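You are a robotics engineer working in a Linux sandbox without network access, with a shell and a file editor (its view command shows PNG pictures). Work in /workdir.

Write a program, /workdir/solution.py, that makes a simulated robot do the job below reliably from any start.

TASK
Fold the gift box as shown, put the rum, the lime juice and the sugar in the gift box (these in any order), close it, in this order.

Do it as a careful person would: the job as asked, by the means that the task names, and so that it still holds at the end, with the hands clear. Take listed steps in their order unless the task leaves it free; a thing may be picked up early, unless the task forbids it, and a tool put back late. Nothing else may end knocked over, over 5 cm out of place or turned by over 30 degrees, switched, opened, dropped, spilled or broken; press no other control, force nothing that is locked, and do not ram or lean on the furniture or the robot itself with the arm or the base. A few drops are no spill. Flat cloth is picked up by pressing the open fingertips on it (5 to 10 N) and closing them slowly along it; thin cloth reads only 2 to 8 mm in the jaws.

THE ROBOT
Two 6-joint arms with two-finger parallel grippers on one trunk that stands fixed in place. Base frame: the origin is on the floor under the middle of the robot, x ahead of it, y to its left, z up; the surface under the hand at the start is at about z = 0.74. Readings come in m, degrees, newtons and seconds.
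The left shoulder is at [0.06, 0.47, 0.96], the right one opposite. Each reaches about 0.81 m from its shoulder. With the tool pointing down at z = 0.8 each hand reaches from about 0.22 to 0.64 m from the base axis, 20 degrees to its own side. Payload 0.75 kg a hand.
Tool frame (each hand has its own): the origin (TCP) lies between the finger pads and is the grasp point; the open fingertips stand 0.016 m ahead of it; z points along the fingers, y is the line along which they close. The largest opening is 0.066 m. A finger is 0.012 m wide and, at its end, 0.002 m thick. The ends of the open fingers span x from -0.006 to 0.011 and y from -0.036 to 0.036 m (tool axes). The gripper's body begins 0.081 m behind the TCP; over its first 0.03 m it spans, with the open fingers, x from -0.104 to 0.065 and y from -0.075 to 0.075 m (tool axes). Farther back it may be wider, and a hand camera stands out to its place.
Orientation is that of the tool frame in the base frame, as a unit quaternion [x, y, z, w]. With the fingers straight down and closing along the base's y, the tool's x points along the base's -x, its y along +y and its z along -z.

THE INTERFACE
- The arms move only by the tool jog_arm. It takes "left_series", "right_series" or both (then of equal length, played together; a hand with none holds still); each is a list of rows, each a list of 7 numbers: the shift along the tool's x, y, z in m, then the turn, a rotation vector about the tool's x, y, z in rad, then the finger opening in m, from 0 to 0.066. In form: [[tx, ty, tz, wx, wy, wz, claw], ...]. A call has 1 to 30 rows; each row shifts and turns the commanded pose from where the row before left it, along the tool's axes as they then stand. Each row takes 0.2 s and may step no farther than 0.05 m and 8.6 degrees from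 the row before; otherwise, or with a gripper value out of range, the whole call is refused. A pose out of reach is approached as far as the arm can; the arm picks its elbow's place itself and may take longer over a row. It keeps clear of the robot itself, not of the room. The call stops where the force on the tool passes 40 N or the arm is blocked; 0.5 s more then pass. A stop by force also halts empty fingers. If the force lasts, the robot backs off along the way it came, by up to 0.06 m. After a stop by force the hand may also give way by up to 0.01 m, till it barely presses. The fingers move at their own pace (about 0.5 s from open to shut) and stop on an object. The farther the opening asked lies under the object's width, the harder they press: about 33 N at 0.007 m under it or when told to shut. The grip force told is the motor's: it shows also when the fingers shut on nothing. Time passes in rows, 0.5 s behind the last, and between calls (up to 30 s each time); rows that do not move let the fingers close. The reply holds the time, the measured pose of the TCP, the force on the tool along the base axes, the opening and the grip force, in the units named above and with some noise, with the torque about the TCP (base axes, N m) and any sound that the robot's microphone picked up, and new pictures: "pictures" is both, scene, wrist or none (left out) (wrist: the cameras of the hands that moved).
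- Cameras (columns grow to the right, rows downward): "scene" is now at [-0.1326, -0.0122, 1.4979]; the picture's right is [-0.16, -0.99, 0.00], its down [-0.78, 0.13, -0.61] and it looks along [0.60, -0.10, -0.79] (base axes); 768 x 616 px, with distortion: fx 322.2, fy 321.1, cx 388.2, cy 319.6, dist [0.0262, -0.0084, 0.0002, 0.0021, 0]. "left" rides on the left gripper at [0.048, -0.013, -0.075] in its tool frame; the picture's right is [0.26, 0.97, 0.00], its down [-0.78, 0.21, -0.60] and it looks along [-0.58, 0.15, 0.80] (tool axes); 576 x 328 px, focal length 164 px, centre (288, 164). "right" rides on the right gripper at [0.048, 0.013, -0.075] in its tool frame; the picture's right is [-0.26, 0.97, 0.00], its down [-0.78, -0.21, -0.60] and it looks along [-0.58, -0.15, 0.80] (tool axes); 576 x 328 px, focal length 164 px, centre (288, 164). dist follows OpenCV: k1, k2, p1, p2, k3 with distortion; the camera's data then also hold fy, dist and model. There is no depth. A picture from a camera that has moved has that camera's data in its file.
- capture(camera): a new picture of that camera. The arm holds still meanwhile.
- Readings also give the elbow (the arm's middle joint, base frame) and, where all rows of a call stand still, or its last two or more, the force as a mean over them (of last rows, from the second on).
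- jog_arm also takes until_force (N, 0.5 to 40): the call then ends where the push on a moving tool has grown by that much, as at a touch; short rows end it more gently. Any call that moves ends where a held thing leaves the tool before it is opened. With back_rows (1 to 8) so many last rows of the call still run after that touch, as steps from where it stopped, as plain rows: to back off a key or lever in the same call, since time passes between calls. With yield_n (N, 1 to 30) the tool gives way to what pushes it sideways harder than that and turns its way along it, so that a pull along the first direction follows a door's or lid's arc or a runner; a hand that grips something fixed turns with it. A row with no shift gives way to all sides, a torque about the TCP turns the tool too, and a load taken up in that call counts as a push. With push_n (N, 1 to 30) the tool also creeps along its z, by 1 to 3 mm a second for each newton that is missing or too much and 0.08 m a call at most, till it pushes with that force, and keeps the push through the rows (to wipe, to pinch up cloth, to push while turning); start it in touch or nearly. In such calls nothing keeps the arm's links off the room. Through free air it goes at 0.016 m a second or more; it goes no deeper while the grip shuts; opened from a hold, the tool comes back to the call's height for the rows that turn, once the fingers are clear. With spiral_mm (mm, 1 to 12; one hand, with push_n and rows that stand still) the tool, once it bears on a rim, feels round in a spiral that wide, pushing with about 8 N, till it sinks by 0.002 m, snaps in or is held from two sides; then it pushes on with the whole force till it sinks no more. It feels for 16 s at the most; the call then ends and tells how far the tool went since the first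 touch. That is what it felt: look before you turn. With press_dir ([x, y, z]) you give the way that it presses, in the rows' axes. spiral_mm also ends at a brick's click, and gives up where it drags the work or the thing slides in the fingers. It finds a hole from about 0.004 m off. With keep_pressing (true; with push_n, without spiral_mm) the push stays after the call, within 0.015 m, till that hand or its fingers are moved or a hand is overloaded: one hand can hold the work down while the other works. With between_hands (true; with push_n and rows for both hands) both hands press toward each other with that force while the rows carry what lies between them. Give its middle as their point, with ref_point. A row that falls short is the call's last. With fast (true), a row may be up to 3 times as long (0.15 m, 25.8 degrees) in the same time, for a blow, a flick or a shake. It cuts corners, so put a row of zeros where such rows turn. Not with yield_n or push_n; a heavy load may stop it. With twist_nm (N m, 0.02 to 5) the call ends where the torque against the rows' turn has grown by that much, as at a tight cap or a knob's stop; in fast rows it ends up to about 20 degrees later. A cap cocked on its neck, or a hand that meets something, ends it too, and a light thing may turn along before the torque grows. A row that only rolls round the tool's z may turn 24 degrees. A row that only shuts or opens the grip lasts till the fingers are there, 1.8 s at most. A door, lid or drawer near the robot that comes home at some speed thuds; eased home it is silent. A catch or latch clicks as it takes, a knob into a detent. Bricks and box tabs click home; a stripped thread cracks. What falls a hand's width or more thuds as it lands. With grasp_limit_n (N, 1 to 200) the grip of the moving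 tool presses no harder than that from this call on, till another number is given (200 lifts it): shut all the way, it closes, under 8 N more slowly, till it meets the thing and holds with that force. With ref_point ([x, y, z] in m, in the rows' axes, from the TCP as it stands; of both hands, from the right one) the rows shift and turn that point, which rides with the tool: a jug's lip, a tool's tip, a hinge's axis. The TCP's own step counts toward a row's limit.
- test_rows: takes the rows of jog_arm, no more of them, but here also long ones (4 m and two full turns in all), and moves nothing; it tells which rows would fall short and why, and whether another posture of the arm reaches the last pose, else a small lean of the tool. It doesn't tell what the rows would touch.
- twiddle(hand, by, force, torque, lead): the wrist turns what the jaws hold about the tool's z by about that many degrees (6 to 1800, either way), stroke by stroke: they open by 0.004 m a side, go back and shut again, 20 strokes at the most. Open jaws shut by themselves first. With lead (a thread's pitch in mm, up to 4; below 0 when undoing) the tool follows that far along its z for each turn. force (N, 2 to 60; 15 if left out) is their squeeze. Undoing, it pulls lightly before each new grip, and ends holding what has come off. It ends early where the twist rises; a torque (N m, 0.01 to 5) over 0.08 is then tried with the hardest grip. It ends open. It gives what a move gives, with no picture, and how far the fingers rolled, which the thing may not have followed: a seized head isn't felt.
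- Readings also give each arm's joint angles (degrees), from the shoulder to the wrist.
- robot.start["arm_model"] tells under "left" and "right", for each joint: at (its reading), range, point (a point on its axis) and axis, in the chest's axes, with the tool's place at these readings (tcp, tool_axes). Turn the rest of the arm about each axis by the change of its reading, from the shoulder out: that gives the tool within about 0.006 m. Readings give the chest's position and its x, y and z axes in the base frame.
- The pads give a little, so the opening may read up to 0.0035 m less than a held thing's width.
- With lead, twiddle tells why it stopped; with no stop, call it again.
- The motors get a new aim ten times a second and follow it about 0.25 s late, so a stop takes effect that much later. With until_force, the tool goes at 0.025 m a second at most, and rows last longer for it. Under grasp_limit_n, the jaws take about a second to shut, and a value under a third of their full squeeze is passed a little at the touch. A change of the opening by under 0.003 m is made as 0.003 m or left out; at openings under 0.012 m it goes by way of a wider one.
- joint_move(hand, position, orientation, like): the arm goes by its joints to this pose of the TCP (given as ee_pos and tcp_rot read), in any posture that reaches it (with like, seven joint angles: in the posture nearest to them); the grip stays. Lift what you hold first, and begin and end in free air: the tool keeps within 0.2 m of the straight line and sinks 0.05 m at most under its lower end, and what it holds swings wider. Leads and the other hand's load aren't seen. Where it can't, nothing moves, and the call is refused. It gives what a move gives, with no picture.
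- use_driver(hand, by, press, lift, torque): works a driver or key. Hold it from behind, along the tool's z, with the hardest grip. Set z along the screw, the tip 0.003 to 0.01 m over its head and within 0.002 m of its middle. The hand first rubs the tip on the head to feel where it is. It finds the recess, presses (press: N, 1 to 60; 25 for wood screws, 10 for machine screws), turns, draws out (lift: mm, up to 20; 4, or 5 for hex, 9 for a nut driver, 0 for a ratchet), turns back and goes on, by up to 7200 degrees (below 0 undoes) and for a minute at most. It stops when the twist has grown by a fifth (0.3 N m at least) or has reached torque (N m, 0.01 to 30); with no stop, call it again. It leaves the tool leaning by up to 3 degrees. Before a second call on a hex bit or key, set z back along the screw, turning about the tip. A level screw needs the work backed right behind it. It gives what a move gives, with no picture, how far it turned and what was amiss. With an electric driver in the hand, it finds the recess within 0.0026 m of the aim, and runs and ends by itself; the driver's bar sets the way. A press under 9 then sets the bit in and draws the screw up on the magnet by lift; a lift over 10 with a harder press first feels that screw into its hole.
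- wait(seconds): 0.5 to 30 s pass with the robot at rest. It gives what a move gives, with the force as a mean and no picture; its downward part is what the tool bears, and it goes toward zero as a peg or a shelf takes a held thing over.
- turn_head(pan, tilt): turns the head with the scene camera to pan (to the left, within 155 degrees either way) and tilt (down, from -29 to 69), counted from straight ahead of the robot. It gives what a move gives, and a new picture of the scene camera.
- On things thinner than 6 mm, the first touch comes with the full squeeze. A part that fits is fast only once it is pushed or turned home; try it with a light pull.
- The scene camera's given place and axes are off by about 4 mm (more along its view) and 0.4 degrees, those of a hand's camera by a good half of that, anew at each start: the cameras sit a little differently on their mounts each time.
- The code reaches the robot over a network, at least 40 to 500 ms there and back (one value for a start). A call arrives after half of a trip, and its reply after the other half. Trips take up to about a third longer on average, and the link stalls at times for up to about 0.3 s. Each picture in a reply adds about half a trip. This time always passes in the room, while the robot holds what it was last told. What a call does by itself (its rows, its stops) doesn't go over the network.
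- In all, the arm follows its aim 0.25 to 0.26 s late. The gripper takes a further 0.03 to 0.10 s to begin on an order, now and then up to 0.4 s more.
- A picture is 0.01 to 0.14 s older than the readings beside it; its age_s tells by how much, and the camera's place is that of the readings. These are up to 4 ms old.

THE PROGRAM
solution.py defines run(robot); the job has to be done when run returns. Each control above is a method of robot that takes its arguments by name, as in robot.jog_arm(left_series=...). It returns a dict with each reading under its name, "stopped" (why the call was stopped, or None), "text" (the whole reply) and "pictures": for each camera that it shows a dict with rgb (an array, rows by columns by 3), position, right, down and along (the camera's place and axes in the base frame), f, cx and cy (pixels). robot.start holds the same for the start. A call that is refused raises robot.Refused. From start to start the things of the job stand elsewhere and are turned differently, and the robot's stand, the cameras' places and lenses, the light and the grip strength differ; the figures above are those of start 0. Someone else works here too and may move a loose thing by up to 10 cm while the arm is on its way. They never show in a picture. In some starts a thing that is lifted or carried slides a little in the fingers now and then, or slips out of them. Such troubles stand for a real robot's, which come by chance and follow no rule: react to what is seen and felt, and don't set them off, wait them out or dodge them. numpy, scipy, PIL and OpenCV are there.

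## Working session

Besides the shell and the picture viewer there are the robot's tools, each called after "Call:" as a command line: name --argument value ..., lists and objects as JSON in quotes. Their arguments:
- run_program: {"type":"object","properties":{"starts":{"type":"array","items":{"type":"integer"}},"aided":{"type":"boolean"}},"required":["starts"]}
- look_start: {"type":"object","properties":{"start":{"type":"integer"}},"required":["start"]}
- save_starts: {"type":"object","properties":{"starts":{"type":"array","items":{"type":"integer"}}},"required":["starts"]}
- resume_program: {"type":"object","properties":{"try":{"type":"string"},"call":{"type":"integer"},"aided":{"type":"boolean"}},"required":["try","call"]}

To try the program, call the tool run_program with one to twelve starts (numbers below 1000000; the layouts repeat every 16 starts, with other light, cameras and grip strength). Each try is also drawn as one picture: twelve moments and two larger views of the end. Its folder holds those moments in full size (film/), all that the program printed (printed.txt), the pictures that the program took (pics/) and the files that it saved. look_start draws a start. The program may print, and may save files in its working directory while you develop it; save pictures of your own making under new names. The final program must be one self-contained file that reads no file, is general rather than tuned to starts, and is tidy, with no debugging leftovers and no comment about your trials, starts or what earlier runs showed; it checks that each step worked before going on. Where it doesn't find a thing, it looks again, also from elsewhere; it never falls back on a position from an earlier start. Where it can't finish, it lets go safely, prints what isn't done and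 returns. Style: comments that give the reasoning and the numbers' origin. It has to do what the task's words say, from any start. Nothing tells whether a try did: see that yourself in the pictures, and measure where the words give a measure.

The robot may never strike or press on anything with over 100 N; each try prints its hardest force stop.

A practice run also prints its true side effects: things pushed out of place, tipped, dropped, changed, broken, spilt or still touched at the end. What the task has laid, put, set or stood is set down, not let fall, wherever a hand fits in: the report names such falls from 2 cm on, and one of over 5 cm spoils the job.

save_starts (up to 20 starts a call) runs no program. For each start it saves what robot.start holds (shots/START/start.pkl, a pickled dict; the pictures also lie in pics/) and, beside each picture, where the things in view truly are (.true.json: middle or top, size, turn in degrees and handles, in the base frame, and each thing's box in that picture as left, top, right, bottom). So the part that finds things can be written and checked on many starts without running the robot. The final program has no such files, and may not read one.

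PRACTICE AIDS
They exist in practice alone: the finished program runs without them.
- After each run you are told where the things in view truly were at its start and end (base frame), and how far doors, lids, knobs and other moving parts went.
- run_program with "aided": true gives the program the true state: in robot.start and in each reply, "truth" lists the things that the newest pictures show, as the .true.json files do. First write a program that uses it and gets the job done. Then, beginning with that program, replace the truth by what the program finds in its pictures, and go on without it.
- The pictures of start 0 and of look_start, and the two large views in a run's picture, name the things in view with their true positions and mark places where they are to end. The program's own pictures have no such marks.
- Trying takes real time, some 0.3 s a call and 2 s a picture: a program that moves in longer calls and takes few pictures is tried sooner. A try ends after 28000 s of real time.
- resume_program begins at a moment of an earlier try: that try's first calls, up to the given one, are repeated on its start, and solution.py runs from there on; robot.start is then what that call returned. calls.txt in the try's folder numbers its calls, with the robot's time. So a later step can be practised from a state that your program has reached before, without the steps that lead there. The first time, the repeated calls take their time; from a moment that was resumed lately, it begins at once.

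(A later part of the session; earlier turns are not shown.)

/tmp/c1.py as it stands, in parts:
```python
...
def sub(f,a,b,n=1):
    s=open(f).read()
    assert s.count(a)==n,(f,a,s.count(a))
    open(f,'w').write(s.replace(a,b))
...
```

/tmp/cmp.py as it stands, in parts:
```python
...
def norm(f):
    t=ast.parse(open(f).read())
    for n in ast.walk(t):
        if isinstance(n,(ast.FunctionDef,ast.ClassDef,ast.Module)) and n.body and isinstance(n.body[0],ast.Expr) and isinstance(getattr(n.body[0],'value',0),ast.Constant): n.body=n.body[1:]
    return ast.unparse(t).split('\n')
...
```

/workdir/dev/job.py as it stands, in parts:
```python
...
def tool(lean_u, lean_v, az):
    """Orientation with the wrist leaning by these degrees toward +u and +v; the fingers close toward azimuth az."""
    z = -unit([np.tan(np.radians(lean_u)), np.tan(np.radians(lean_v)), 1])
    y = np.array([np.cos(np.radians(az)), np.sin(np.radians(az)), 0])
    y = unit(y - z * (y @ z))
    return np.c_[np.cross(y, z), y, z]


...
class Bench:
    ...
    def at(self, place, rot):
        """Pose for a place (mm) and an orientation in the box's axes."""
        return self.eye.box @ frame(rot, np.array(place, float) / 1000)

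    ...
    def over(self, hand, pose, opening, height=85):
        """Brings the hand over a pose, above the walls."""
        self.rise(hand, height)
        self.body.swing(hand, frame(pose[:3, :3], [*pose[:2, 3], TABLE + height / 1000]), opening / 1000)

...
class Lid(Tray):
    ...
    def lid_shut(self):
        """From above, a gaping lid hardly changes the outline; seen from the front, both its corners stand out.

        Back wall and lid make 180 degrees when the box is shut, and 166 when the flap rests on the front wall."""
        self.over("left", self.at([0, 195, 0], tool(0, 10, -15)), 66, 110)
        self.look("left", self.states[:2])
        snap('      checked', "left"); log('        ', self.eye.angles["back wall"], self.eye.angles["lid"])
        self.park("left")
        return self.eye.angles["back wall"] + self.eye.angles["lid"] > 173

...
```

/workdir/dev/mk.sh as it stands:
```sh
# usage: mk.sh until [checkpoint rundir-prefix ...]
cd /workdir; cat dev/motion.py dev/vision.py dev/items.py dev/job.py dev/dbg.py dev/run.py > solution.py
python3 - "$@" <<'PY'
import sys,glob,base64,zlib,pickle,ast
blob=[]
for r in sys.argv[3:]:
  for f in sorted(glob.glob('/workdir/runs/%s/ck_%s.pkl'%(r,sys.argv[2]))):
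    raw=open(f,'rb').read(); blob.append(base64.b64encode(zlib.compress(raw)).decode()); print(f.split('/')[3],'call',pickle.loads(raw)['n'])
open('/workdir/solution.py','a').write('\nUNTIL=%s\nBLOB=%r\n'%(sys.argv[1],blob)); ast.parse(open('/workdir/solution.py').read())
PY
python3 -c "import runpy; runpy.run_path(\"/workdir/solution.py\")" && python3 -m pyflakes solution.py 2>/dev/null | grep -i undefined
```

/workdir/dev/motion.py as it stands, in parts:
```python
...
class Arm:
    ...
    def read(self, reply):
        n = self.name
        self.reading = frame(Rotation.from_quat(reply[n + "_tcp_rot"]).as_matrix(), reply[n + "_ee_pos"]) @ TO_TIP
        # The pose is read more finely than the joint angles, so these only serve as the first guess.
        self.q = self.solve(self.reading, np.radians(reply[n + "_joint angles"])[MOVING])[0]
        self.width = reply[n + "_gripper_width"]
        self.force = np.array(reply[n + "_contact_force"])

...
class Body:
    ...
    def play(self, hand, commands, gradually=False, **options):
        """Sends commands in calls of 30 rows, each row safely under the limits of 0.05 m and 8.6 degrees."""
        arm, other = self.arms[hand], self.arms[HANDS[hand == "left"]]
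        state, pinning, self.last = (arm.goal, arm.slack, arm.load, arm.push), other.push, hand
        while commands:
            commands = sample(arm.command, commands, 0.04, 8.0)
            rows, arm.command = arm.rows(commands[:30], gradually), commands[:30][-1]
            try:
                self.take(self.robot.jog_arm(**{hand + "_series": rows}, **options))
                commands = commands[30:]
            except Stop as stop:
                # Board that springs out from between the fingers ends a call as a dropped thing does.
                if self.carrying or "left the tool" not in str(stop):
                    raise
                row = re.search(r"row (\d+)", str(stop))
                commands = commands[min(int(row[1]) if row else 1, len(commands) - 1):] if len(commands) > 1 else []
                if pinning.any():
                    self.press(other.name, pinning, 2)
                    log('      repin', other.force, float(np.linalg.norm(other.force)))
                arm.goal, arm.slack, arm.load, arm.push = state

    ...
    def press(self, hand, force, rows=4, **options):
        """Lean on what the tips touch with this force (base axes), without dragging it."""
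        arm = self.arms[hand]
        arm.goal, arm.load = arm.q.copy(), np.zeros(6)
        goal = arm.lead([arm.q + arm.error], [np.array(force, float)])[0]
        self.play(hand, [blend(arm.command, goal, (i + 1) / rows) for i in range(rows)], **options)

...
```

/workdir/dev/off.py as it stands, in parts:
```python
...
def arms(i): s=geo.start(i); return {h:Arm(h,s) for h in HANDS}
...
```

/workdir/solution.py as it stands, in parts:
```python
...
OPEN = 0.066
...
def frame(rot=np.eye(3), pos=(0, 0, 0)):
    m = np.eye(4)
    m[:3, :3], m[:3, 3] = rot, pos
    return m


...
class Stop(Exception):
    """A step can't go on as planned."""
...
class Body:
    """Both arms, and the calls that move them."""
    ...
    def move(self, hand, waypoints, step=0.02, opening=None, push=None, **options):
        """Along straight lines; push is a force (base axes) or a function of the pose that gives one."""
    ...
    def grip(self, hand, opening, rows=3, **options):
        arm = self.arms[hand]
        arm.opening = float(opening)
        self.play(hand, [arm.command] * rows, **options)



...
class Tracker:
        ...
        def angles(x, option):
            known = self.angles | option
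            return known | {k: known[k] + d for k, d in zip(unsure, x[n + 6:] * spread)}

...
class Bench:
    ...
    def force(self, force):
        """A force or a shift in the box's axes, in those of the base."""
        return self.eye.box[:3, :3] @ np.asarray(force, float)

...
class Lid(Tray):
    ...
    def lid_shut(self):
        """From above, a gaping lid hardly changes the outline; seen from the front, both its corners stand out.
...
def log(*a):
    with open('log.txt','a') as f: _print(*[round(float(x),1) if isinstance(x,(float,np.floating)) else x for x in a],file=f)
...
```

```bash
cd /workdir; cat dev/run.py; cat dev/dbg.py; tail -c 1500 solution.py | cut -c1-200 | head -30; ls runs | tail -8
```

```text
for n in ('pinch','sweep','tuck_ear','pinch_ear','pick','set_down','slide'): watch(Job,n)
def run(robot):
    drive(robot,UNTIL,BLOB if robot.start['time']>5 else None)

import pickle,sys,traceback
np.set_printoptions(precision=1,suppress=True,linewidth=200)
SHORT={'front wall':'FW','wall top':'WT','inner wall':'IW','left front ear':'fFE','right front ear':'nFE','left back ear':'fBE','right back ear':'nBE','lid flap':'FL','left side':'fS','right side':'nS','left lid wing':'fW','right lid wing':'nW','lid':'LID','back wall':'BW'}
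MINE={'FW':'front wall','WT':'wall top','IW':'inner wall','fFE':'far front ear','nFE':'near front ear','fBE':'far back ear','nBE':'near back ear','FL':'flap','fS':'far side','nS':'near side','fW':'far wing','nW':'near wing','LID':'lid','BW':'back wall'}
SAID={}; _print=print; LOG=[]; JOB=[]
def log(*a):
    with open('log.txt','a') as f: _print(*[round(float(x),1) if isinstance(x,(float,np.floating)) else x for x in a],file=f)
def print(*a): _print(*[str(x)[:110] for x in a]); log('!!',*a)
class Spy:
    """counts calls, keeps the newest truth"""
    def __init__(s,robot,n=0): s._r=robot; s.start=robot.start; s.Refused=robot.Refused; s.n=n; s.T={}; s.fresh={}; s.time=0; s.note(robot.start)
    def note(s,reply):
        t=reply.get('truth') or []; s.time=reply.get('time',s.time)
        if isinstance(t,dict): t=t['things']
        if reply.get('pictures'):
            s.fresh={x['name']:x for x in t}
            if 'gift box back wall' not in s.fresh and 'gift box lid' in s.fresh and 'gift box' in s.fresh:
                p=apply(inverse(true_box(s.fresh)),s.fresh['gift box lid']['pivot'])*1000
                s.fresh['gift box back wall']={'now':float(np.degrees(np.arctan2(p[2]-1.5,-96.7-p[1])))}
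            s.T.update(s.fresh)
    def __getattr__(s,k):
        f=getattr(s._r,k)
        def call(**kw):
            s.n+=1; r=f(**kw); s.note(r)
            if r.get('heard'): log('      SOUND',s.n,r['heard'])
            if r.get('stopped'): log('      STOP',s.n,r['stopped'][:90])
            for key in r:
                if 'out of reach' in key or 'short' in key: log('      REACH',s.n,key[:80],str(r[key])[:150])
            return r
        return call
def true_box(T):
    b=T['gift box']; a=np.radians((b['yaw']+360)%360-180)
    return frame(turn([0,0,a]),[b['centre'][0],b['centre'][1],TABLE])
def state(T):
    now={s:round(T['gift box '+n]['now']) for n,s in SHORT.items() if 'gift box '+n in T}
    for n in ('gift box','rum','lime juice','sugar'):
        if n in T: b=T[n]; now[n.split()[-1] if n=='gift box' else n.split()[0]]='(%d %d %d y%d t%d)'%(*[round(1000*c) for c in b['centre']],(b['yaw']+(360 if n=='gift box' else 180))%360-180,b['tilt'])
    new={k:v for k,v in now.items() if (SAID.get(k)!=v if isinstance(v,str) else abs(SAID.get(k,0)-v)>1)}; SAID.update(new); return ' '.join('%s%s'%kv for kv in new.items())
def truth_angles(T): return {MINE[s]:T['gift box '+n]['now'] for n,s in SHORT.items() if 'gift box '+n in T}
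def wrong(eye,T):
    t=truth_angles(T); return ' '.join('%s %.0f/%.0f'%(s,eye.angles[n],t[n]) for s,n in MINE.items() if n in t and abs(eye.angles[n]-t[n])>(2.5 if s[1]=='S' else 5))
def snap(tag='',cam='scene'):
    r=JOB[0].robot
    if not r.T: log(tag,'#%d t%d'%(r.n,r.time)); return
    r.capture(camera=cam); log(tag,'#%d t%d'%(r.n,r.time),state(r.fresh))
def note(eye,last,shown): eye.last,eye.shown=last,shown
def overlay(view,poses):
    im=view.rgb.clip(0,255).astype(np.uint8).copy()
    n,pl,px,nr=silhouette(view,poses); o=find_edges(view,px,nr,3) if len(px) else []
    for p,k in zip(px,o): cv2.circle(im,tuple((p+.5).astype(int)),1,(0,0,255) if abs(k)<1.2 else (255,0,0),-1)
    return im
def checkpoint(i,job):
    def dump(o): return {k:v for k,v in o.__dict__.items() if k not in ('body','eye','arms','robot','shown','things')}
    pickle.dump(dict(i=i,n=job.robot.n,T=job.robot.T,things={k.name:v for k,v in job.things.items()},job=dump(job),eye=dump(job.eye),body=dump(job.body),arms={h:dump(a) for h,a in job.arms.items()}),open('ck_%s.pkl'%i,'wb'))
def restore(robot,blob):
    import base64,zlib
    ds=[pickle.loads(zlib.decompress(base64.b64decode(b))) for b in blob]
    d=min(ds,key=lambda d:sum(np.linalg.norm((d['arms'][h]['reading']@inverse(TO_TIP))[:3,3]-robot.start[h+'_ee_pos']) for h in HANDS)); r=Spy(robot,d['n']); r.T={**d['T'],**r.T}
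    def make(c,v): o=c.__new__(c); o.__dict__.update(v); return o
    body=make(Body,d['body']); body.arms={h:make(Arm,v) for h,v in d['arms'].items()}; body.robot=r
    eye=make(Tracker,d['eye']); eye.body=body; job=make(Job,d['job']); job.body=body; job.eye=eye; job.arms=body.arms; job.robot=r
    job.things={it:d['things'][it.name] for it in ITEMS if it.name in d['things']}
    for k,v in FRESH.items(): job.__dict__.setdefault(k,v)
    return job,d['i']
FRESH={'states':[{}]}
TRIES=5
_look=Tracker.look
LOOKS=[]
def spy_look(self,name,view=None,tries=1,options=({},)):
    view=view or self.capture(name); r=self.body.robot
    rec=dict(pos=view.pose[:3,3],mean=view.rgb.mean(),n=r.n,name=name,state=self.state.copy(),cov=self.cov.copy(),angles=dict(self.angles),unsure=dict(self.unsure),options=options,tries=tries,T=dict(r.fresh),arms={h:(a.q.copy(),a.reading.copy(),a.width) for h,a in self.body.arms.items()})
    ok=_look(self,name,view,tries,options); LOOKS.append(rec)
    e=''
    if 'gift box' in r.fresh: d=inverse(true_box(r.fresh))@self.box; e='err %s %.1f'%(d[:2,3]*1000,np.degrees(yaw_of(d)))
    log('      look #%d'%r.n,*self.last,e,'|',state(r.fresh),'| est/true',wrong(self,r.fresh))
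    return ok
Tracker.look=spy_look
def watch(cls,name,cam='scene'):
    f=getattr(cls,name)
    def g(self,*a,**k):
        out=f(self,*a,**k); snap('   after %s %s'%(name,' '.join(getattr(x,'name',str(x)) for x in a if isinstance(x,(int,str,Item)))),cam); return out
    setattr(cls,name,g)
_refine=Item.refine
def spy_refine(self,view,camera,pose):
    s,p=_refine(self,view,camera,pose)
    if s>0.4: log('      item',self.name,'%.2f'%s,p[:2,3]*1000,np.degrees(yaw_of(p)))
    return s,p
Item.refine=spy_refine
_holds=Bench.holds
def spy_holds(self,hand,a,b):
    log('      width',hand,self.arms[hand].width*1000); return _holds(self,hand,a,b)
Bench.holds=spy_holds
_withdraw=Bench.withdraw
def spy_withdraw(self):
    snap('   FAILED')
    for h in HANDS:
        if self.arms[h].pose[2,3]<TABLE+0.2: snap('   FAILED '+h,h)
    _withdraw(self)
Bench.withdraw=spy_withdraw
def drive(robot,until=99,blob=None,skip=()):
    job,i0=restore(robot,blob) if blob else (Job(Spy(robot)),0); JOB.append(job)
    try:
        for i,(name,action) in enumerate(job.steps()):
            if i<i0 or i>until or i in skip: continue
            log('==',i,name); ok=job.do(name,action,TRIES); snap('   end'); checkpoint(i+1,job)
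            if not ok: print('GAVE UP',i,name); break
    finally:
        pickle.dump(LOOKS,open('looks.pkl','wb'))
    return job
J0ftmKbmc9SPpMe3bxdlZ5aB2VmZ/4fQ3yEK8uoefGrKj0iD5CKNQydvsMFIOWHua7qrcfVt0uhp9fT7714S99Le77Qtu0VQjnqF7Jp3edaYkX1E6QCwcKgnJhLljdmH0sgrSac3qE7oI5r5hP2nmtYTlZzxzpHUS7EU0rCy/bnQYCImYwvXxmR0EzUWyRXyFg+JEZvM
TRIES=3
_tog=Body.together; CUT=[0]
def cut(self,**k):
    CUT[0]+=1; _tog(self,**k)
    if CUT[0] in (5,): raise Stop('cut short on purpose')
Body.together=cut
110_start219
110_start220
110_start221
110_start222
110_start223
110_start4210
111_start112
112_start112
```

```bash
cd /workdir; cat dev/vision.py
```

```text
# --------------------------------------------------------------------------------------------------- Tracking the box

BOARD = 0.003  # the board's thickness


def mirrored(outline):
    return outline + [(-u, v) for u, v in reversed(outline)]


def blank_panels():
    """The flat blank as measured, in mm. name: (parent, point of the crease, axis about which it folds up, outline)."""
    panels = {
        "floor": (None, (0, 0), (1, 0), mirrored([(91.5, -96.7), (91.5, 96.7)])),
        "front wall": ("floor", (0, 96.7), (1, 0), mirrored([(91.5, 96.7), (91.5, 149.6)])),
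        "wall top": ("front wall", (0, 149.6), (1, 0), mirrored([(89.5, 149.6), (89.3, 156.4)])),
        "inner wall": ("wall top", (0, 156.4), (1, 0), mirrored([(89.3, 156.4), (87, 208.4)])),
        "back wall": ("floor", (0, -96.7), (-1, 0), mirrored([(91.5, -149.6), (91.5, -96.7)])),
        "lid": ("back wall", (0, -149.6), (-1, 0), mirrored([(87.2, -332.6), (87.2, -149.6)])),
        "flap": ("lid", (0, -332.6), (-1, 0), mirrored([(71.5, -376.6), (85.5, -332.6)])),
    }
    side = [(91.5, -93.1), (144.7, -93.1), (144.7, 93.1), (91.5, 93.1)]
    ear = [(93, 93.1), (143.5, 93.1), (143.5, 135), (135, 151.5), (93, 151.5)]
    wing = [(87.2, -330), (132.4, -312), (132.4, -207), (122, -186), (107, -167), (87.2, -154)]
    tab = [(32, 208.4), (65, 208.4), (62, 211.5), (35, 211.5)]
    for name, s in (("far", 1), ("near", -1)):
        panels[name + " side"] = ("floor", (s * 91.5, 0), (0, -s), [(s * u, v) for u, v in side])
        panels[name + " front ear"] = (name + " side", (0, 93.1), (1, 0), [(s * u, v) for u, v in ear])
        panels[name + " back ear"] = (name + " side", (0, -93.1), (-1, 0), [(s * u, -v) for u, v in ear])
        panels[name + " tab"] = ("inner wall", (0, 208.4), (1, 0), [(s * u, v) for u, v in tab])
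        panels[name + " wing"] = ("lid", (s * 87.2, 0), (0, -s), [(s * u, v) for u, v in wing])
    return panels


class Panel:
    """A convex piece of board, in the coordinates of the flat blank."""

    def __init__(self, parent, crease, axis, outline):
        self.parent = parent
        self.crease = np.array([crease[0] / 1000, crease[1] / 1000, BOARD / 2])
        self.axis = np.array([*axis, 0.0])
        corners = np.c_[np.array(outline) / 1000, np.zeros(len(outline))]
        self.corners = np.vstack([corners, corners + [0, 0, BOARD]])
        normals, offsets, rim = [[0, 0, 1], [0, 0, -1]], [BOARD, 0], []
        for a, b in zip(corners, np.roll(corners, -1, 0)):
            out = unit(np.cross(b - a, [0, 0, 1]))
            out *= np.sign(out @ (a - corners.mean(0)))
            normals.append(out)
            offsets.append(out @ a)
            n = max(1, round(np.linalg.norm(b - a) / 0.005))
            for s in (np.arange(n) + 0.5) / n:
                rim += [[a + s * (b - a) + [0, 0, z], unit(b - a), out, [0, 0, up]] for z, up in ((0, -1), (BOARD, 1))]
        # The planes that bound the panel, and every 5 mm along its edges: place, direction, and the normals of both faces.
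        self.normals, self.offsets = np.array(normals, float), np.array(offsets)
        self.rim = np.array(rim, float)

    def hit(self, origin, rays):
        """Distance along each ray to the panel; inf where it misses."""
        rate = rays @ self.normals.T
        at = (self.offsets - self.normals @ origin) / np.where(np.abs(rate) < 1e-9, 1e-9, rate)
        enter, leave = np.where(rate < 0, at, 0).max(1), np.where(rate >= 0, at, np.inf).min(1)
        return np.where(enter < leave, enter, np.inf)


PANELS = {name: Panel(*spec) for name, spec in blank_panels().items()}


def folded(pose, angles):
    """Pose of each panel, for the floor's pose and the creases' angles (degrees)."""
    poses = {"floor": pose}
    for name, panel in PANELS.items():
        if panel.parent:
            rot = turn(panel.axis * np.radians(angles.get(name, 0.0)))
            poses[name] = poses[panel.parent] @ frame(rot, panel.crease - rot @ panel.crease)
    return poses


# Corners of a hull round one finger, from the fingertip's inner face (tool axes): what it hides from its own camera.
FINGER = np.array([(x, y, z) for xs, ys, z in (((-6, 11), (0, 2), 0), ((-14, 20), (0, 32), -52), ((-22, 22), (-4, 30), -97))
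                   for x in xs for y in ys]) / 1000


class View:
    """A picture with its camera."""

    def __init__(self, picture, arm=None):
        u, _, vt = np.linalg.svd(np.array([picture["right"], picture["down"], picture["along"]], float).T)
        self.pose = frame(u @ vt, picture["position"])
        self.focal = np.array([picture["f"], picture.get("fy") or picture["f"]], float)
        self.centre = np.array([picture["cx"], picture["cy"]], float) - 0.5
        self.dist = np.array(picture["dist"] if picture.get("dist") is not None else np.zeros(5), float)
        self.rgb = cv2.GaussianBlur(np.asarray(picture["rgb"], np.float32), (0, 0), 0.7)
        self.size = np.array(self.rgb.shape[1::-1])
        self.clear = np.ones(self.rgb.shape[:2], np.uint8)
        for side in (1, -1) if arm else ():
            corners = apply(inverse(self.pose) @ arm.reading, (FINGER + [0, arm.width / 2, 0]) * [1, side, 1])
            corners = corners[:, :2] / corners[:, 2:].clip(0.003) * self.focal + self.centre
            cv2.fillConvexPoly(self.clear, cv2.convexHull(corners.astype(np.int32)), 0)

    def pixels(self, points):
        """Pixels of points given in the camera's axes."""
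        x, y = points[..., 0] / points[..., 2], points[..., 1] / points[..., 2]
        k1, k2, p1, p2, k3 = self.dist
        r2 = np.minimum(x * x + y * y, 3.0)
        grow = 1 + r2 * (k1 + r2 * (k2 + r2 * k3))
        bent = [x * grow + 2 * p1 * x * y + p2 * (r2 + 2 * x * x), y * grow + p1 * (r2 + 2 * y * y) + 2 * p2 * x * y]
        return np.stack(bent, -1) * self.focal + self.centre

    def rays(self, pixels):
        """Rays in the camera's axes through these pixels, with the lens's distortion undone."""
        rays = np.c_[(pixels - self.centre) / self.focal, np.ones(len(pixels))]
        for _ in range(5 if self.dist.any() else 0):
            rays[:, :2] += (pixels - self.pixels(rays)) / self.focal
        return rays

    def colours(self, pixels):
        grid = pixels.reshape(len(pixels), -1, 2).astype(np.float32)
        return cv2.remap(self.rgb, grid[..., 0], grid[..., 1], cv2.INTER_LINEAR).reshape(*pixels.shape[:-1], 3)

    def inside(self, pixels, margin=1):
        """Whether these pixels are in the picture and not hidden by the hand's own fingers."""
        cells = np.clip(np.nan_to_num(pixels), 0, self.size - 1).astype(int)
        framed = ((pixels >= margin) & (pixels <= self.size - 1 - margin)).all(-1)
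        return framed & (self.clear[cells[..., 1], cells[..., 0]] > 0)


def depth(poses, rays):
    """Distance to the board along rays from the origin, for panel poses in the camera's axes."""
    return np.min([PANELS[n].hit(inverse(m)[:3, 3], rays @ m[:3, :3]) for n, m in poses.items()], 0)


def silhouette(view, poses):
    """Points of the board's outline against its background: panel names, flat places, pixels, outward normals."""
    names, places, pixels, normals = [], [], [], []
    for name, m in poses.items():
        rim = PANELS[name].rim
        point, along, out, up = apply(m, rim[:, 0]), *(rim[:, i] @ m[:3, :3].T for i in (1, 2, 3))
        # An edge is a contour where just one of its two faces looks at the camera.
        keep = ((point * out).sum(1) * (point * up).sum(1) < 0) & (point[:, 2] > 0.03)
        point, away = point[keep], np.cross(point, along)[keep]
        away *= np.sign((away * (out + up)[keep]).sum(1))[:, None]
        names += [name] * len(point)
        places.append(rim[keep, 0])
        pixels.append(view.pixels(point))
        normals.append(away[:, :2] / np.linalg.norm(away[:, :2], axis=1, keepdims=True))
    names, places, pixels, normals = np.array(names), np.vstack(places), np.vstack(pixels), np.vstack(normals)
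    keep = view.inside(pixels, 4)
    # Only edges with no other panel behind or before them show against the background.
    for off in (1.0, 4.0):
        keep[keep] = np.isinf(depth(poses, view.rays(pixels[keep] + off * normals[keep])))
    return names[keep], places[keep], pixels[keep], normals[keep]


def find_edges(view, pixels, normals, reach):
    """How far out along each normal the board gives way to its background; nan where it doesn't."""
    offs = np.arange(-reach - 6, reach + 7.0)
    path = pixels[:, None] + offs[None, :, None] * normals[:, None]
    rgb, seen = view.colours(path), view.inside(path)
    at = lambda values, shift: values[:, 6 + shift:len(offs) - 6 + shift]
    before, after = (at(rgb, -4) + at(rgb, -3)) / 2, (at(rgb, 3) + at(rgb, 4)) / 2
    # Where it is much darker outside than inside, the edge is an arm's, not the board's.
    seen = at(seen, -4) & at(seen, 4) & (after.sum(2) > 0.4 * before.sum(2))
    step = np.roll(rgb, 1, 1) - np.roll(rgb, -1, 1)
    # Brown board has far more red than blue, the grey table hardly more; the limits are low, to allow for glare.
    brown = seen & (tint_of(before) > 0.06) & (tint_of(before) - tint_of(after) > 0.025)
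    brown &= (before - after) @ [1, 0, -1] > 12
    rows, found = np.arange(len(pixels)), np.full(len(pixels), np.nan)
    tests = [(brown, step @ [1, 0, -1], 3)]
    if reach <= 6:
        # Board in bright light is bleached, and the floor is as brown as the board: there any sharp step counts.
        board = seen & ((tint_of(before) > 0.06) | (before.max(2) > 245)) & (np.linalg.norm(before - after, axis=2) > 12)
        tests.insert(0, (board, np.linalg.norm(step, axis=2), 8))
    for good, slope, least in tests:
        # The steepest step wins, nearer ones being preferred; the centroid of its slope places it within a pixel.
        best = (good * at(slope, 0) / (1 + (offs[6:-6] / reach) ** 2)).argmax(1)
        around = slope[rows[:, None], best[:, None] + np.arange(4, 9)].clip(0) ** 2
        place = offs[best + 6] + around @ np.arange(-2, 3) / (around.sum(1) + 1e-6)
        found = np.where(good[rows, best] & (slope[rows, best + 6] > least), place, found)
    return found


def agreement(view, poses):
    """How many points of the outline lie on an edge in the picture, of how many that no dark arm hides."""
    _, _, pixels, normals = silhouette(view, poses)
    if len(pixels) < 8:
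        return 0, 0
    offs = find_edges(view, pixels, normals, 3)
    light = np.minimum(*(view.colours(pixels + k * normals).sum(1) for k in (-3, 3)))
    return int((np.abs(offs) < 1.2).sum()), int((np.isfinite(offs) | (light > 0.45 * np.percentile(light, 90))).sum())


def fit(view, model, x, reaches):
    """Fits model(x) -> panel poses in the camera's axes to the outline seen; x is counted in standard deviations.

    Each round seeks edges within its reach (pixels). Returns x, its covariance and the agreement reached."""
    for reach in reaches:
        names, places, pixels, normals = silhouette(view, model(x))
        if len(names) < 8:
            return x, np.eye(len(x)), 0, 0
        offs = find_edges(view, pixels, normals, reach)
        ok = np.isfinite(offs)
        names, places, normals, goal = names[ok], places[ok], normals[ok], (pixels + offs[:, None] * normals)[ok]
        groups = {n: names == n for n in set(names)}

        def misses(x):
            poses, points = model(x), np.zeros((len(places), 3))
            for n, rows in groups.items():
                points[rows] = apply(poses[n], places[rows])
            return ((view.pixels(points) - goal) * normals).sum(1)

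        miss = misses(x)
        jac = np.stack([(misses(x + d) - miss) / 1e-3 for d in np.eye(len(x)) * 1e-3], 1)
        step = np.zeros(len(x))
        # Ever tighter weights drop false edges; neighbouring points err alike, so each counts for only 0.3 of a measurement.
        for scale in np.array([1, 0.5, 0.3, 0.2, 0.2]) * max(reach, 4):
            weight = 0.3 / (1 + ((miss + jac @ step) / scale) ** 2) ** 2 / max(1.0, scale / 2) ** 2
            info = jac.T @ (jac * weight[:, None]) + np.eye(len(x))
            step = -np.linalg.solve(info, jac.T @ (weight * miss) + x)
        x = x + step
    return x, np.linalg.inv(info), *agreement(view, model(x))


def nudged(pose, x):
    """The pose shifted by x[:3] and turned about its own origin by x[3:6], in outer axes."""
    return frame(turn(x[3:6]) @ pose[:3, :3], pose[:3, 3] + x[:3])


JOINTS = {"left": slice(0, 6), "right": slice(12, 18)}
MOUNT = {"left": slice(6, 12), "right": slice(18, 24), "scene": slice(24, 30)}
BOX = slice(30, 34)


class Tracker:
    """Kalman filter over the joints' zero errors, the cameras' mounts and the box's place (x, y, z, yaw).

    The hands lie degrees off their readings, and a 3 mm board has to be met within a millimetre or two. So the blank,
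    whose shape is known, serves as a calibration target in every picture, and the creases' angles are fitted with it."""

    def __init__(self, body):
        self.body = body
        # The first doubts follow the robot's description: degrees in the joints, 4 mm and 0.4 degrees for the scene
        # camera, and a good half of that for a hand's.
        hand = [np.radians(2.0)] * 6 + [0.002] * 3 + [np.radians(0.25)] * 3
        self.cov = np.diag(np.array(hand * 2 + [0.004] * 3 + [np.radians(0.4)] * 3 + [0.01, 0.01, 0.001, 0.05]) ** 2)
        self.state = np.zeros(34)
        self.state[BOX] = [0.4, 0, TABLE, 0]  # only gives the first search's template its perspective
        self.angles, self.unsure = dict.fromkeys(PANELS, 0.0), {}

    @staticmethod
    def box_at(state):
        return frame(turn([0, 0, state[BOX][3]]), state[BOX][:3])

    @property
    def box(self):
        return self.box_at(self.state)

    def place(self, pose):
        self.state[BOX] = [*pose[:2, 3], self.state[BOX][2], np.arctan2(pose[1, 0], pose[0, 0])]

    def loosen(self, shift=0.004, yaw=0.02):
        """Allows for the box having moved by about this much (m, rad)."""
        self.cov[BOX, BOX] += np.diag([shift, shift, 0, yaw]) ** 2

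    def camera(self, name, view, state):
        """A camera's true pose for this state."""
        if name == "scene":
            return view.pose @ nudged(np.eye(4), state[MOUNT[name]])
        arm = self.body.arms[name]
        return arm.forward(arm.q + state[JOINTS[name]])[0] @ nudged(inverse(arm.reading) @ view.pose, state[MOUNT[name]])

    def capture(self, name):
        return View(self.body.robot.capture(camera=name)["pictures"][name], self.body.arms.get(name))

    def expect(self, spread, angles):
        """Takes these creases to stand at these angles, give or take spread (degrees)."""
        self.angles.update(angles)
        self.unsure.update(dict.fromkeys(angles, spread))

    def look(self, name, view=None, tries=1, options=({},)):
        """Updates the estimate from a picture; tells whether the box was seen where it was thought to be.

        options are other states of the creases that may hold; the one that explains the outline best is kept."""
        view = view or self.capture(name)
        unsure = {k: spread for k, spread in self.unsure.items() if spread} | {k: 8.0 for option in options for k in option}
        root, n, spread = np.linalg.cholesky(self.cov), len(self.state), np.array(list(unsure.values()))
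        # Play in the joints makes each picture's camera pose a little its own.
        play = np.array([0.0007] * 3 + [0.003] * 3) * (0.2 if name == "scene" else 1)

        def angles(x, option):
            known = self.angles | option
            return known | {k: known[k] + d for k, d in zip(unsure, x[n + 6:] * spread)}

        def model(x, option):
            state = self.state + root @ x[:n]
            camera = nudged(self.camera(name, view, state), x[n:n + 6] * play)
            return folded(inverse(camera) @ self.box_at(state), angles(x, option))

        # An outline can't tell of board that lies outside it, so the scene camera also counts the area explained.
        eye = self.camera(name, view, self.state)
        brown = board_map(view, eye) if name == "scene" and len(options) > 1 else None

        def merit(x, _, agree, total, option):
            poses = {panel: eye @ m for panel, m in model(x, option).items()}
            area = 0 if brown is None else (brown * covered(poses, eye, GRID[0, 0], brown.shape)).sum()
            return agree - 0.5 * (total - agree) - 0.5 * x @ x + 0.1 * area

        # First a close fit; only if under three quarters of the outline agree, wide ones from scattered guesses.
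        fits = []
        for i in range(tries + 1):
            guess = np.r_[np.random.default_rng(i).normal(size=n) * (i > 1), np.zeros(6 + len(unsure))]
            reaches = [10, 6, 3, 3] if i == 0 else [30, 30, 20, 12, 6, 3, 3]
            fits += [(*fit(view, lambda x: model(x, option), guess, reaches), option) for option in options]
            x, cov, agree, total, option = max(fits, key=lambda f: merit(*f))
            if agree > 0.75 * total:
                break
        # Fingers, shadows and glare can cost a right fit half of its outline; a wrong one keeps less.
        good = agree >= 30 and agree > 0.42 * total
        note(self, (name, agree, total, round(float(np.linalg.norm(x)), 1), good), (view, model(x, option)))
        if good:
            self.angles = angles(x, option)
            self.unsure |= dict(zip(unsure, np.maximum(spread * np.sqrt(np.diag(cov))[n + 6:], 2.0)))
            self.state, self.cov = self.state + root @ x[:n], root @ cov[:n, :n] @ root.T
            for hand, arm in self.body.arms.items():
                arm.error = self.state[JOINTS[hand]].copy()
        return good

    def search(self, yaws, options=({},)):
        """Finds the box anywhere on the table in a scene picture, trying these turns (degrees)."""
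        view = self.capture("scene")
        camera = self.camera("scene", view, self.state)
        # The template reaches 110 cells (0.44 m) each way, more than the lid's end; it wants board inside and none round it.
        brown, best, half = board_map(view, camera), (-np.inf,), 110
        for yaw, option in product(yaws, options):
            pose = frame(turn([0, 0, np.radians(yaw)]), self.box[:3, 3])
            mask = covered(folded(pose, self.angles | option), camera, pose[:2, 3] - half * CELL, (2 * half + 1,) * 2)
            score = cv2.filter2D(brown, -1, 2.0 * mask - cv2.dilate(mask, np.ones((13, 13))), borderType=cv2.BORDER_CONSTANT)
            cell = np.unravel_index(score.argmax(), score.shape)
            if score[cell] > best[0]:
                best = score[cell], frame(pose[:3, :3], [*GRID[cell], TABLE])
        self.place(best[1])
        self.loosen(0.01, 0.05)
        return self.look("scene", view, 4, options)


# Plan views cover all that the arms reach, in cells about one pixel of the scene camera wide. The table's own colour
# is taken from two patches at the sides, which are mostly bare.
CELL = 0.004
GRID = np.stack(np.meshgrid(np.arange(0.1, 0.86, CELL), np.arange(-0.68, 0.68, CELL), indexing="ij"), -1)
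OPEN_TABLE = (np.abs(GRID[..., 0] - 0.43) < 0.12) & (np.abs(np.abs(GRID[..., 1]) - 0.45) < 0.15)


def plan_view(view, camera, height):
    """The picture as seen from straight above, for what lies at this height."""
    return view.colours(view.pixels(apply(inverse(camera), np.dstack([GRID, np.full(GRID.shape[:2], height)]))))


def tint_of(rgb):
    """How much redder than blue a colour is, whatever its brightness."""
    return (rgb[..., 0] - rgb[..., 2]) / (rgb.sum(-1) + 1)


def board_map(view, camera):
    """Plan view of the table: 1 where it shows board, -1 where it doesn't, 0 where a dark arm or a green thing hides it."""
    rgb = plan_view(view, camera, TABLE)
    tint = tint_of(rgb) - np.median(tint_of(rgb[OPEN_TABLE]))
    brown = np.clip((tint - 0.04) / 0.025, -1, 1) * (rgb.sum(2) > 0.6 * np.median(rgb[OPEN_TABLE].sum(1)))
    return np.where((brown > 0) & (rgb[..., 1] > rgb[..., 0]), 0, brown).astype(np.float32)


def covered(poses, camera, corner, shape):
    """The cells of a plan view, counted from its corner, that these panels hide from the camera."""
    mask = np.zeros(shape, np.uint8)
    for name, m in poses.items():
        rays = apply(m, PANELS[name].corners) - camera[:3, 3]
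        shade = camera[:2, 3] + rays[:, :2] * (TABLE - camera[2, 3]) / rays[:, 2:] - corner
        cv2.fillConvexPoly(mask, cv2.convexHull(np.round(shade[:, ::-1] / CELL).astype(np.int32)), 1)
    return mask


def table_edge(view, camera):
    """x of the table's near edge: the last line, coming from the robot, that mostly lacks the table's colour."""
    rgb = plan_view(view, camera, TABLE)
    usual = np.median(rgb[OPEN_TABLE], 0)
    light = rgb.sum(2) / usual.sum()
    bare = (np.abs(tint_of(rgb) - tint_of(usual)) < 0.035) & (light > 0.7) & (light < 1.4)
    share = bare[:, OPEN_TABLE.any(0)].mean(1)
    return GRID[np.flatnonzero((share < 0.35) & (GRID[:, 0, 0] < 0.34))[-1] + 1, 0, 0]
```

```bash
cd /workdir; cat > /tmp/e1.py <<'EOF'
exec(open('/tmp/c1.py').read())
sub(J,'''        self.over("left", self.at([0, 195, 0], tool(0, 10, -15)), 66, 110)
''','''        self.over("left", self.at([0, 150, 0], tool(0, 33, -15)), 0, 110)
''')
sub(M,'''                if pinning.any():
                    self.press(other.name, pinning, 2)
''','''                # The stop has also slackened the other hand. With its friction, more than 12 N may read as an overload.
                if pinning.any():
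                    self.press(other.name, pinning * min(1, 12 / np.linalg.norm(pinning)), 2)
''')
EOF
python3 /tmp/e1.py; sh dev/mk.sh 22 22 '107_start112' '107_start115'; grep -n "self.hold(" dev/job.py; sed -n 330,420p dev/job.py
```

```text
107_start112 call 691
107_start115 call 713
197:                self.hold(hand, np.clip((0.38 - x) * 1000, -60, 60), v, lean_u=0, lean_v=lean, force=force)
343:        self.hold("right", -su * 10, -85, -su * 8, force=15)
401:        self.hold("right" if sv > 0 else "left", 0, -sv * 125)
725:        self.hold("left", 0, -126, 0, 37, 14)
            body.move(hand, [pose(angles[-1], start)] * 2, push=more * push(angles[-1]))
        self.robot.wait(seconds=1)
        body.move(hand, [pose(a, start) for a in np.arange(upto, 70, -9)])
        self.rise(hand, 90)
        # With nothing to push against, the finger would have sunk below its path.
        return first > -1.5

    def fold_side(self, su):
        """The right hand pins the floor while the left lifts a side and folds it over."""
        wall, *ears = (SIDE[su] + part for part in (" side", " front ear", " back ear"))
        standing = {wall: 92} | dict.fromkeys(ears, -40)
        self.states = [standing, *({wall: angle} | dict.fromkeys(ears, 0) for angle in (10, 55))]
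        self.slide(self.first_place() if su < 0 else self.work_place(inside=0.055, y=0.085))
        self.hold("right", -su * 10, -85, -su * 8, force=15)
        # Whether the edge stays in the jaws turns on tenths of a millimetre and on the grip's strength, so hover, squeeze
        # and push vary from pinch to pinch. After a failure the side may be lifted already, and the sweep comes first.
        for recipe in [None] * bool(self.attempt) + [(0.2, 9, 5), (0.0, 11, 6), (0.5, 8, 7), (0.2, 12, 5), (0.0, 9, 8)]:
            if recipe:
                held = self.pinch(su, *recipe)
                self.eye.expect(6, {wall: 20 if held else 4})
                if not held:
                    continue
            if self.sweep(su):
                self.eye.expect(5, standing)
                return
        raise Stop("the side doesn't come up")

    def tuck_ear(self, su, sv):
        """Takes an ear of a standing side by its faces, 36 mm from its crease, and swings it inward to 145 degrees."""
        body, wall = self.body, SIDE[su] + " side"
        ear, hand = SIDE[su] + (" front ear" if sv > 0 else " back ear"), "left" if sv > 0 else "right"
        # At the far back ear the wrist leans a little toward its own shoulder, which eases the reach.
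        lean = (-5, -6) if su > 0 > sv else (0, 0)

        def pose(stand, angle):
            panel = folded(np.eye(4), {wall: stand, ear: angle})[ear]
            place = apply(panel, np.array([su * 131.5, sv * 129.1, 1.5]) / 1000) * 1000
            return self.at(place, tool(*lean, np.degrees(np.arctan2(*(-su * sv * panel[1::-1, 2])))))

        self.over(hand, pose(self.eye.angles[wall], self.eye.angles[ear]), 55)
        self.look(hand, [{ear: a} for a in (-30, 0, 30, 75)] if self.attempt and self.eye.angles[ear] > 0 else [{}])
        stand, start = self.eye.angles[wall], self.eye.angles[ear]
        body.move(hand, [lifted(pose(stand, start), 25), pose(stand, start)], 0.01, opening=0.045)
        # A light grip lets the ear slide in the pads where the hand's arc isn't quite its own.
        body.grip(hand, 0, 6, grasp_limit_n=6)
        need(self.holds(hand, 1, 8), "the fingers missed the ear")
        self.eye.expect(4, {ear: 75})
        lean_out = lambda a: np.interp(a, [50, 110], [min(stand, 80), min(stand, 86)])
        body.move(hand, [pose(lean_out(a), a) for a in np.arange(start, 148, 5)])
        need(self.holds(hand, 1, 8), "the ear slipped from the fingers")
        body.move(hand, [pose(min(stand, 88), a) for a in np.arange(145, 79, -5)])
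        self.release(hand, 22)
        self.rise(hand, 85)

    def pinch_ear(self, su):
        """Squeezes a tucked front ear toward its side, so that it comes to rest behind the front wall's crease."""
        body, rot = self.body, astride(su * U, -su, 0, 0)
        # The outer finger stands this far outside the side's middle, and the fingers' rear edge is at v.
        pose = lambda outside, v, opening: self.at([su * (91.5 + outside - opening / 2), v + 11, 37], rot)
        way = (9, 122, 50), (9, 75, 50), (3, 58, 30), (1.5, 55, 15)
        self.over("left", pose(*way[0]), 50, 75)
        self.look("left")
        body.move("left", [pose(*way[0])], 0.01, grasp_limit_n=200)
        for place in (*way[1:], way[2], way[1], (9, 100, 50)):
            body.move("left", [pose(*place)] * 2, 0.004, opening=place[2] / 1000, gradually=True)
        self.rise("left", 85)
        self.eye.expect(3, {SIDE[su] + " front ear": 88})

    def tuck_ears(self, sv):
        """One hand pins the far end of the blank while the other tucks both ears of its own end."""
        self.slide(self.work_place(0.37, 0.07, 0.078))
        self.hold("right" if sv > 0 else "left", 0, -sv * 125)
        for su in (1, -1):
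            if (su, sv) not in self.done:
                self.tuck_ear(su, sv)
                self.done.add((su, sv))
        for su in (-1, 1) if sv > 0 else ():
            self.pinch_ear(su)

    def front_pose(self, v, z, roll, opening=0.0, lean=0.0):
        """The inner fingertip of the left hand is at (v, z)."""
        rot = astride(V, 1, roll, -lean)
        return self.at(np.array([12, v, z]) + rot[:, 1] * opening / 2, rot)

    def take_near_side(self):
        """The right hand grips the near side and sets it upright; gives the pose of that grip."""
        rot = astride(-U, -1, 0, 22)
        pose = lambda stand, back=0: self.at(np.array([-91.5, -15, 1.5]) + radial(-U, stand, 37.2) - back * rot[:, 2], rot)
        self.over("right", pose(self.eye.angles["near side"], 45), 50)
        self.look("right")
        stand = self.eye.angles["near side"]
```

Call:
resume_program --try "107_start112" --call 691 --aided true

```text
start 112: the program ran to its end; ended at 1486 s after 57 calls; force stops 0; side effects: none; picture: runs/113_start112/film.png
truly, at the start (base frame, m): gift box middle [0.375, -0.069, 0.741], turned -167.0 degrees; rum middle [0.313, 0.324, 0.751], turned 140.0 degrees; gift box inside top [0.375, -0.071, 0.743], turned -167.0 degrees; lime juice middle [0.274, -0.44, 0.75], turned -178.0 degrees; sugar middle [0.512, -0.509, 0.751], turned -35.0 degrees; gift box right lid wing middle [0.324, -0.332, 0.741], turned to 0.0 degrees (shut 90.0, open 0.0); gift box lid middle [0.429, -0.305, 0.741], turned to 0.0 degrees (shut 90.0, open 0.0); gift box lid flap middle [0.454, -0.415, 0.741], turned to 0.0 degrees (shut 90.0, open 0.0); gift box right front ear middle [0.232, 0.023, 0.741], turned to -0.0 degrees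 (shut 90.0, open 0.0); gift box front wall middle [0.347, 0.051, 0.741], turned to -0.0 degrees (shut 90.0, open 0.0); gift box wall top middle [0.34, 0.08, 0.741], turned to -0.0 degrees (shut 90.0, open 0.0); gift box inner wall middle [0.334, 0.108, 0.741], turned to -0.0 degrees (shut 90.0, open 0.0); gift box right side middle [0.259, -0.096, 0.741], turned to 0.0 degrees (shut 90.0, open 0.0); gift box right back ear middle [0.287, -0.215, 0.741], turned to 0.0 degrees (shut 90.0, open 0.0); gift box left lid wing middle [0.535, -0.284, 0.741], turned to 0.0 degrees (shut 90.0, open 0.0); gift box back wall middle [0.402, -0.19, 0.741], turned to -0.0 degrees (shut 90.0, open 0.0)
truly, at the end (base frame, m): gift box wall top middle [0.36, 0.165, 0.795], turned to 81.4 degrees (shut 90.0, open 0.0); gift box front wall middle [0.36, 0.169, 0.768], turned to 89.5 degrees (shut 90.0, open 0.0); gift box inner wall middle [0.36, 0.162, 0.769], turned to 97.7 degrees (shut 90.0, open 0.0); gift box lid middle [0.361, 0.065, 0.791], turned to 93.5 degrees (shut 90.0, open 0.0); gift box right side middle [0.27, 0.071, 0.768], turned to 90.8 degrees (shut 90.0, open 0.0); gift box right lid wing middle [0.276, 0.068, 0.77], turned to 94.5 degrees (shut 90.0, open 0.0); gift box left side middle [0.453, 0.072, 0.768], turned to 89.6 degrees (shut 90.0, open 0.0)
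truly, parts that move: gift box right lid wing turns from 90 (shut) to 0 (open) degrees: 0 at the start, 0 to 94.6 on the way, 94.5 at the end; gift box lid turns from 90 (shut) to 0 (open) degrees: 0 at the start, 0 to 93.6 on the way, 93.5 at the end; gift box lid flap turns from 90 (shut) to 0 (open) degrees: 0 at the start, 0 to 120.6 on the way, 86.4 at the end; gift box right front ear turns from 90 (shut) to 0 (open) degrees: -0 at the start, -0 to -0 on the way, -0 at the end; gift box front wall turns from 90 (shut) to 0 (open) degrees: -0 at the start, -0 to 89.9 on the way, 89.5 at the end; gift box wall top turns from 90 (shut) to 0 (open) degrees: -0 at the start, -0 to 82.4 on the way, 81.4 at the end; gift box inner wall turns from 90 (shut) to 0 (open) degrees: -0 at the start, -0 to 98.5 on the way, 97.7 at the end; gift box right side turns from 90 (shut) to 0 (open) degrees: 0 at the start, 0 to 90.9 on the way, 90.8 at the end
```

```bash
cd /workdir; cat runs/113_start112/log.txt | cut -c1-200 | tail -12; ls runs/113_start112/pics | grep left.png | tail -3
```

```text
         #726 t1439 
         [ 2.6 78.3 68.8] [  1.4 -90.1  56.9] [-8.3  8.8  1.5] [ -7.8 -10.8   4.8]
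      (-0.5, 153, 0, 60) #728 t1442 FL89 LID92
         #729 t1442 
         [-0.2 84.6 51.6] [  2.  -88.6  55.8] [-1.   0.  17.7] [ -7.7 -16.5  15.6]
      right off #733 t1448 FL86 LID94 BW88
      parked #740 t1461 
      look #742 scene 234 284 0.9 True  |  | est/true FL 80/86
      look #744 left 94 118 0.9 True  |  | est/true 
      checked #745 t1479 
         88.0 93.0
   end #748 t1486 
791_left.png
806_left.png
807_left.png
```

View /workdir/runs/113_start112/pics/806_left.png

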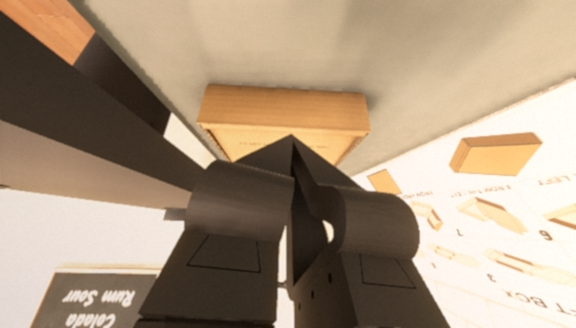

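```bash
cd /workdir; sh dev/mk.sh 22 22 '107_start112' '107_start115'; cat >> solution.py <<'EOF'
TRIES=2
_tog=Body.together; CUT=[0]
def cut(self,**k):
    CUT[0]+=1; _tog(self,**k)
    if CUT[0]==3:
        job=JOB[0]
        job.body.grip('left',OPEN,3)
        job.body.move('left',[frame(pos=job.force([0,0.05,0.04]))@job.arms['left'].aim],0.006)
        job.eye.angles.update({'back wall':88,'lid':93})
        log('AJAR TEST', job.lid_shut())
        raise Stop('cut short on purpose')
Body.together=cut
EOF
```

```text
107_start112 call 691
107_start115 call 713
```

Call:
resume_program --try "107_start112" --call 691 --aided true

```text
start 112: the program ran to its end; ended at 1562 s after 100 calls; force stops 0; side effects: none; picture: runs/114_start112/film.png
truly, at the start (base frame, m): gift box middle [0.375, -0.069, 0.741], turned -167.0 degrees; rum middle [0.313, 0.324, 0.751], turned 140.0 degrees; gift box inside top [0.375, -0.071, 0.743], turned -167.0 degrees; lime juice middle [0.274, -0.44, 0.75], turned -178.0 degrees; sugar middle [0.512, -0.509, 0.751], turned -35.0 degrees; gift box right lid wing middle [0.324, -0.332, 0.741], turned to 0.0 degrees (shut 90.0, open 0.0); gift box lid middle [0.429, -0.305, 0.741], turned to 0.0 degrees (shut 90.0, open 0.0); gift box lid flap middle [0.454, -0.415, 0.741], turned to 0.0 degrees (shut 90.0, open 0.0); gift box right front ear middle [0.232, 0.023, 0.741], turned to -0.0 degrees (shut 90.0, open 0.0); gift box front wall middle [0.347, 0.051, 0.741], turned to -0.0 degrees (shut 90.0, open 0.0); gift box wall top middle [0.34, 0.08, 0.741], turned to -0.0 degrees (shut 90.0, open 0.0); gift box inner wall middle [0.334, 0.108, 0.741], turned to -0.0 degrees (shut 90.0, open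 0.0); gift box right side middle [0.259, -0.096, 0.741], turned to 0.0 degrees (shut 90.0, open 0.0); gift box right back ear middle [0.287, -0.215, 0.741], turned to 0.0 degrees (shut 90.0, open 0.0); gift box left lid wing middle [0.535, -0.284, 0.741], turned to 0.0 degrees (shut 90.0, open 0.0); gift box back wall middle [0.402, -0.19, 0.741], turned to -0.0 degrees (shut 90.0, open 0.0)
truly, at the end (base frame, m): gift box wall top middle [0.366, 0.161, 0.795], turned to 81.7 degrees (shut 90.0, open 0.0); gift box front wall middle [0.366, 0.165, 0.768], turned to 89.5 degrees (shut 90.0, open 0.0); gift box inner wall middle [0.366, 0.157, 0.769], turned to 97.5 degrees (shut 90.0, open 0.0); gift box lid middle [0.366, 0.061, 0.791], turned to 94.2 degrees (shut 90.0, open 0.0); gift box right side middle [0.275, 0.068, 0.768], turned to 90.5 degrees (shut 90.0, open 0.0); gift box right lid wing middle [0.28, 0.064, 0.77], turned to 94.0 degrees (shut 90.0, open 0.0); gift box left side middle [0.458, 0.067, 0.768], turned to 89.6 degrees (shut 90.0, open 0.0); gift box back wall middle [0.365, -0.03, 0.768], turned to 87.8 degrees (shut 90.0, open 0.0)
truly, parts that move: gift box right lid wing turns from 90 (shut) to 0 (open) degrees: 0 at the start, 0 to 94.6 on the way, 94 at the end; gift box lid turns from 90 (shut) to 0 (open) degrees: 0 at the start, 0 to 94.3 on the way, 94.2 at the end; gift box lid flap turns from 90 (shut) to 0 (open) degrees: 0 at the start, 0 to 123.1 on the way, 85.6 at the end; gift box right front ear turns from 90 (shut) to 0 (open) degrees: -0 at the start, -0 to -0 on the way, -0 at the end; gift box front wall turns from 90 (shut) to 0 (open) degrees: -0 at the start, -0 to 89.8 on the way, 89.5 at the end; gift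 box wall top turns from 90 (shut) to 0 (open) degrees: -0 at the start, -0 to 82.6 on the way, 81.7 at the end; gift box inner wall turns from 90 (shut) to 0 (open) degrees: -0 at the start, -0 to 98.4 on the way, 97.5 at the end; gift box right side turns from 90 (shut) to 0 (open) degrees: 0 at the start, 0 to 90.9 on the way, 90.5 at the end
close the box: cut short on purpose
```

```bash
cd /workdir; grep -n -B8 -A3 "AJAR" runs/114_start112/log.txt | cut -c1-200; tail -6 runs/114_start112/log.txt | cut -c1-200; ls runs/114_start112/pics | grep left.png | tr '\n' ' '
```

```text
11-         #714 t1429 
12-         [  3.7  72.3 111.4] [  1.  -92.7  59.6] [ 8.6 -8.1 -1.6] [-6.8 -6.5  5.3]
13-      (21, 146, 42, 39) #716 t1431 FL123 LID72 BW89
14-         #717 t1431 
15-         [  4.   53.1 102.3] [ -0.  -92.3  58.2] [2.  2.1 4.7] [-6.9 -9.3  4.3]
16-      look #722 left 102 125 0.9 True err [-0.4 -1.7] -0.3 | FL81 LID59 BW91 box(359 76 741 y1 t0) rum(399 94 754 y-179 t0) lime(315 101 753 y169 t0) sugar(353 21 754 y3 t0) | est/true fBE 100/94 L
17-      checked #723 t1444 
18-         88.0 93.0
19:AJAR TEST True
20-!! close the box: cut short on purpose
21-   FAILED #726 t1451 sugar(353 22 754 y3 t0)
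22-   FAILED right #727 t1451 
      parked #783 t1537 
      look #785 scene 257 294 2.3 True  |  | est/true FL 80/86
      look #787 left 91 115 1.0 True  |  | est/true 
      checked #788 t1554 
         88.0 93.0
   end #791 t1561 
756_left.png 764_left.png 776_left.png 779_left.png 784_left.png 785_left.png 800_left.png 807_left.png 819_left.png 822_left.png 825_left.png 828_left.png 831_left.png 834_left.png 849_left.png 850_left.png 
```

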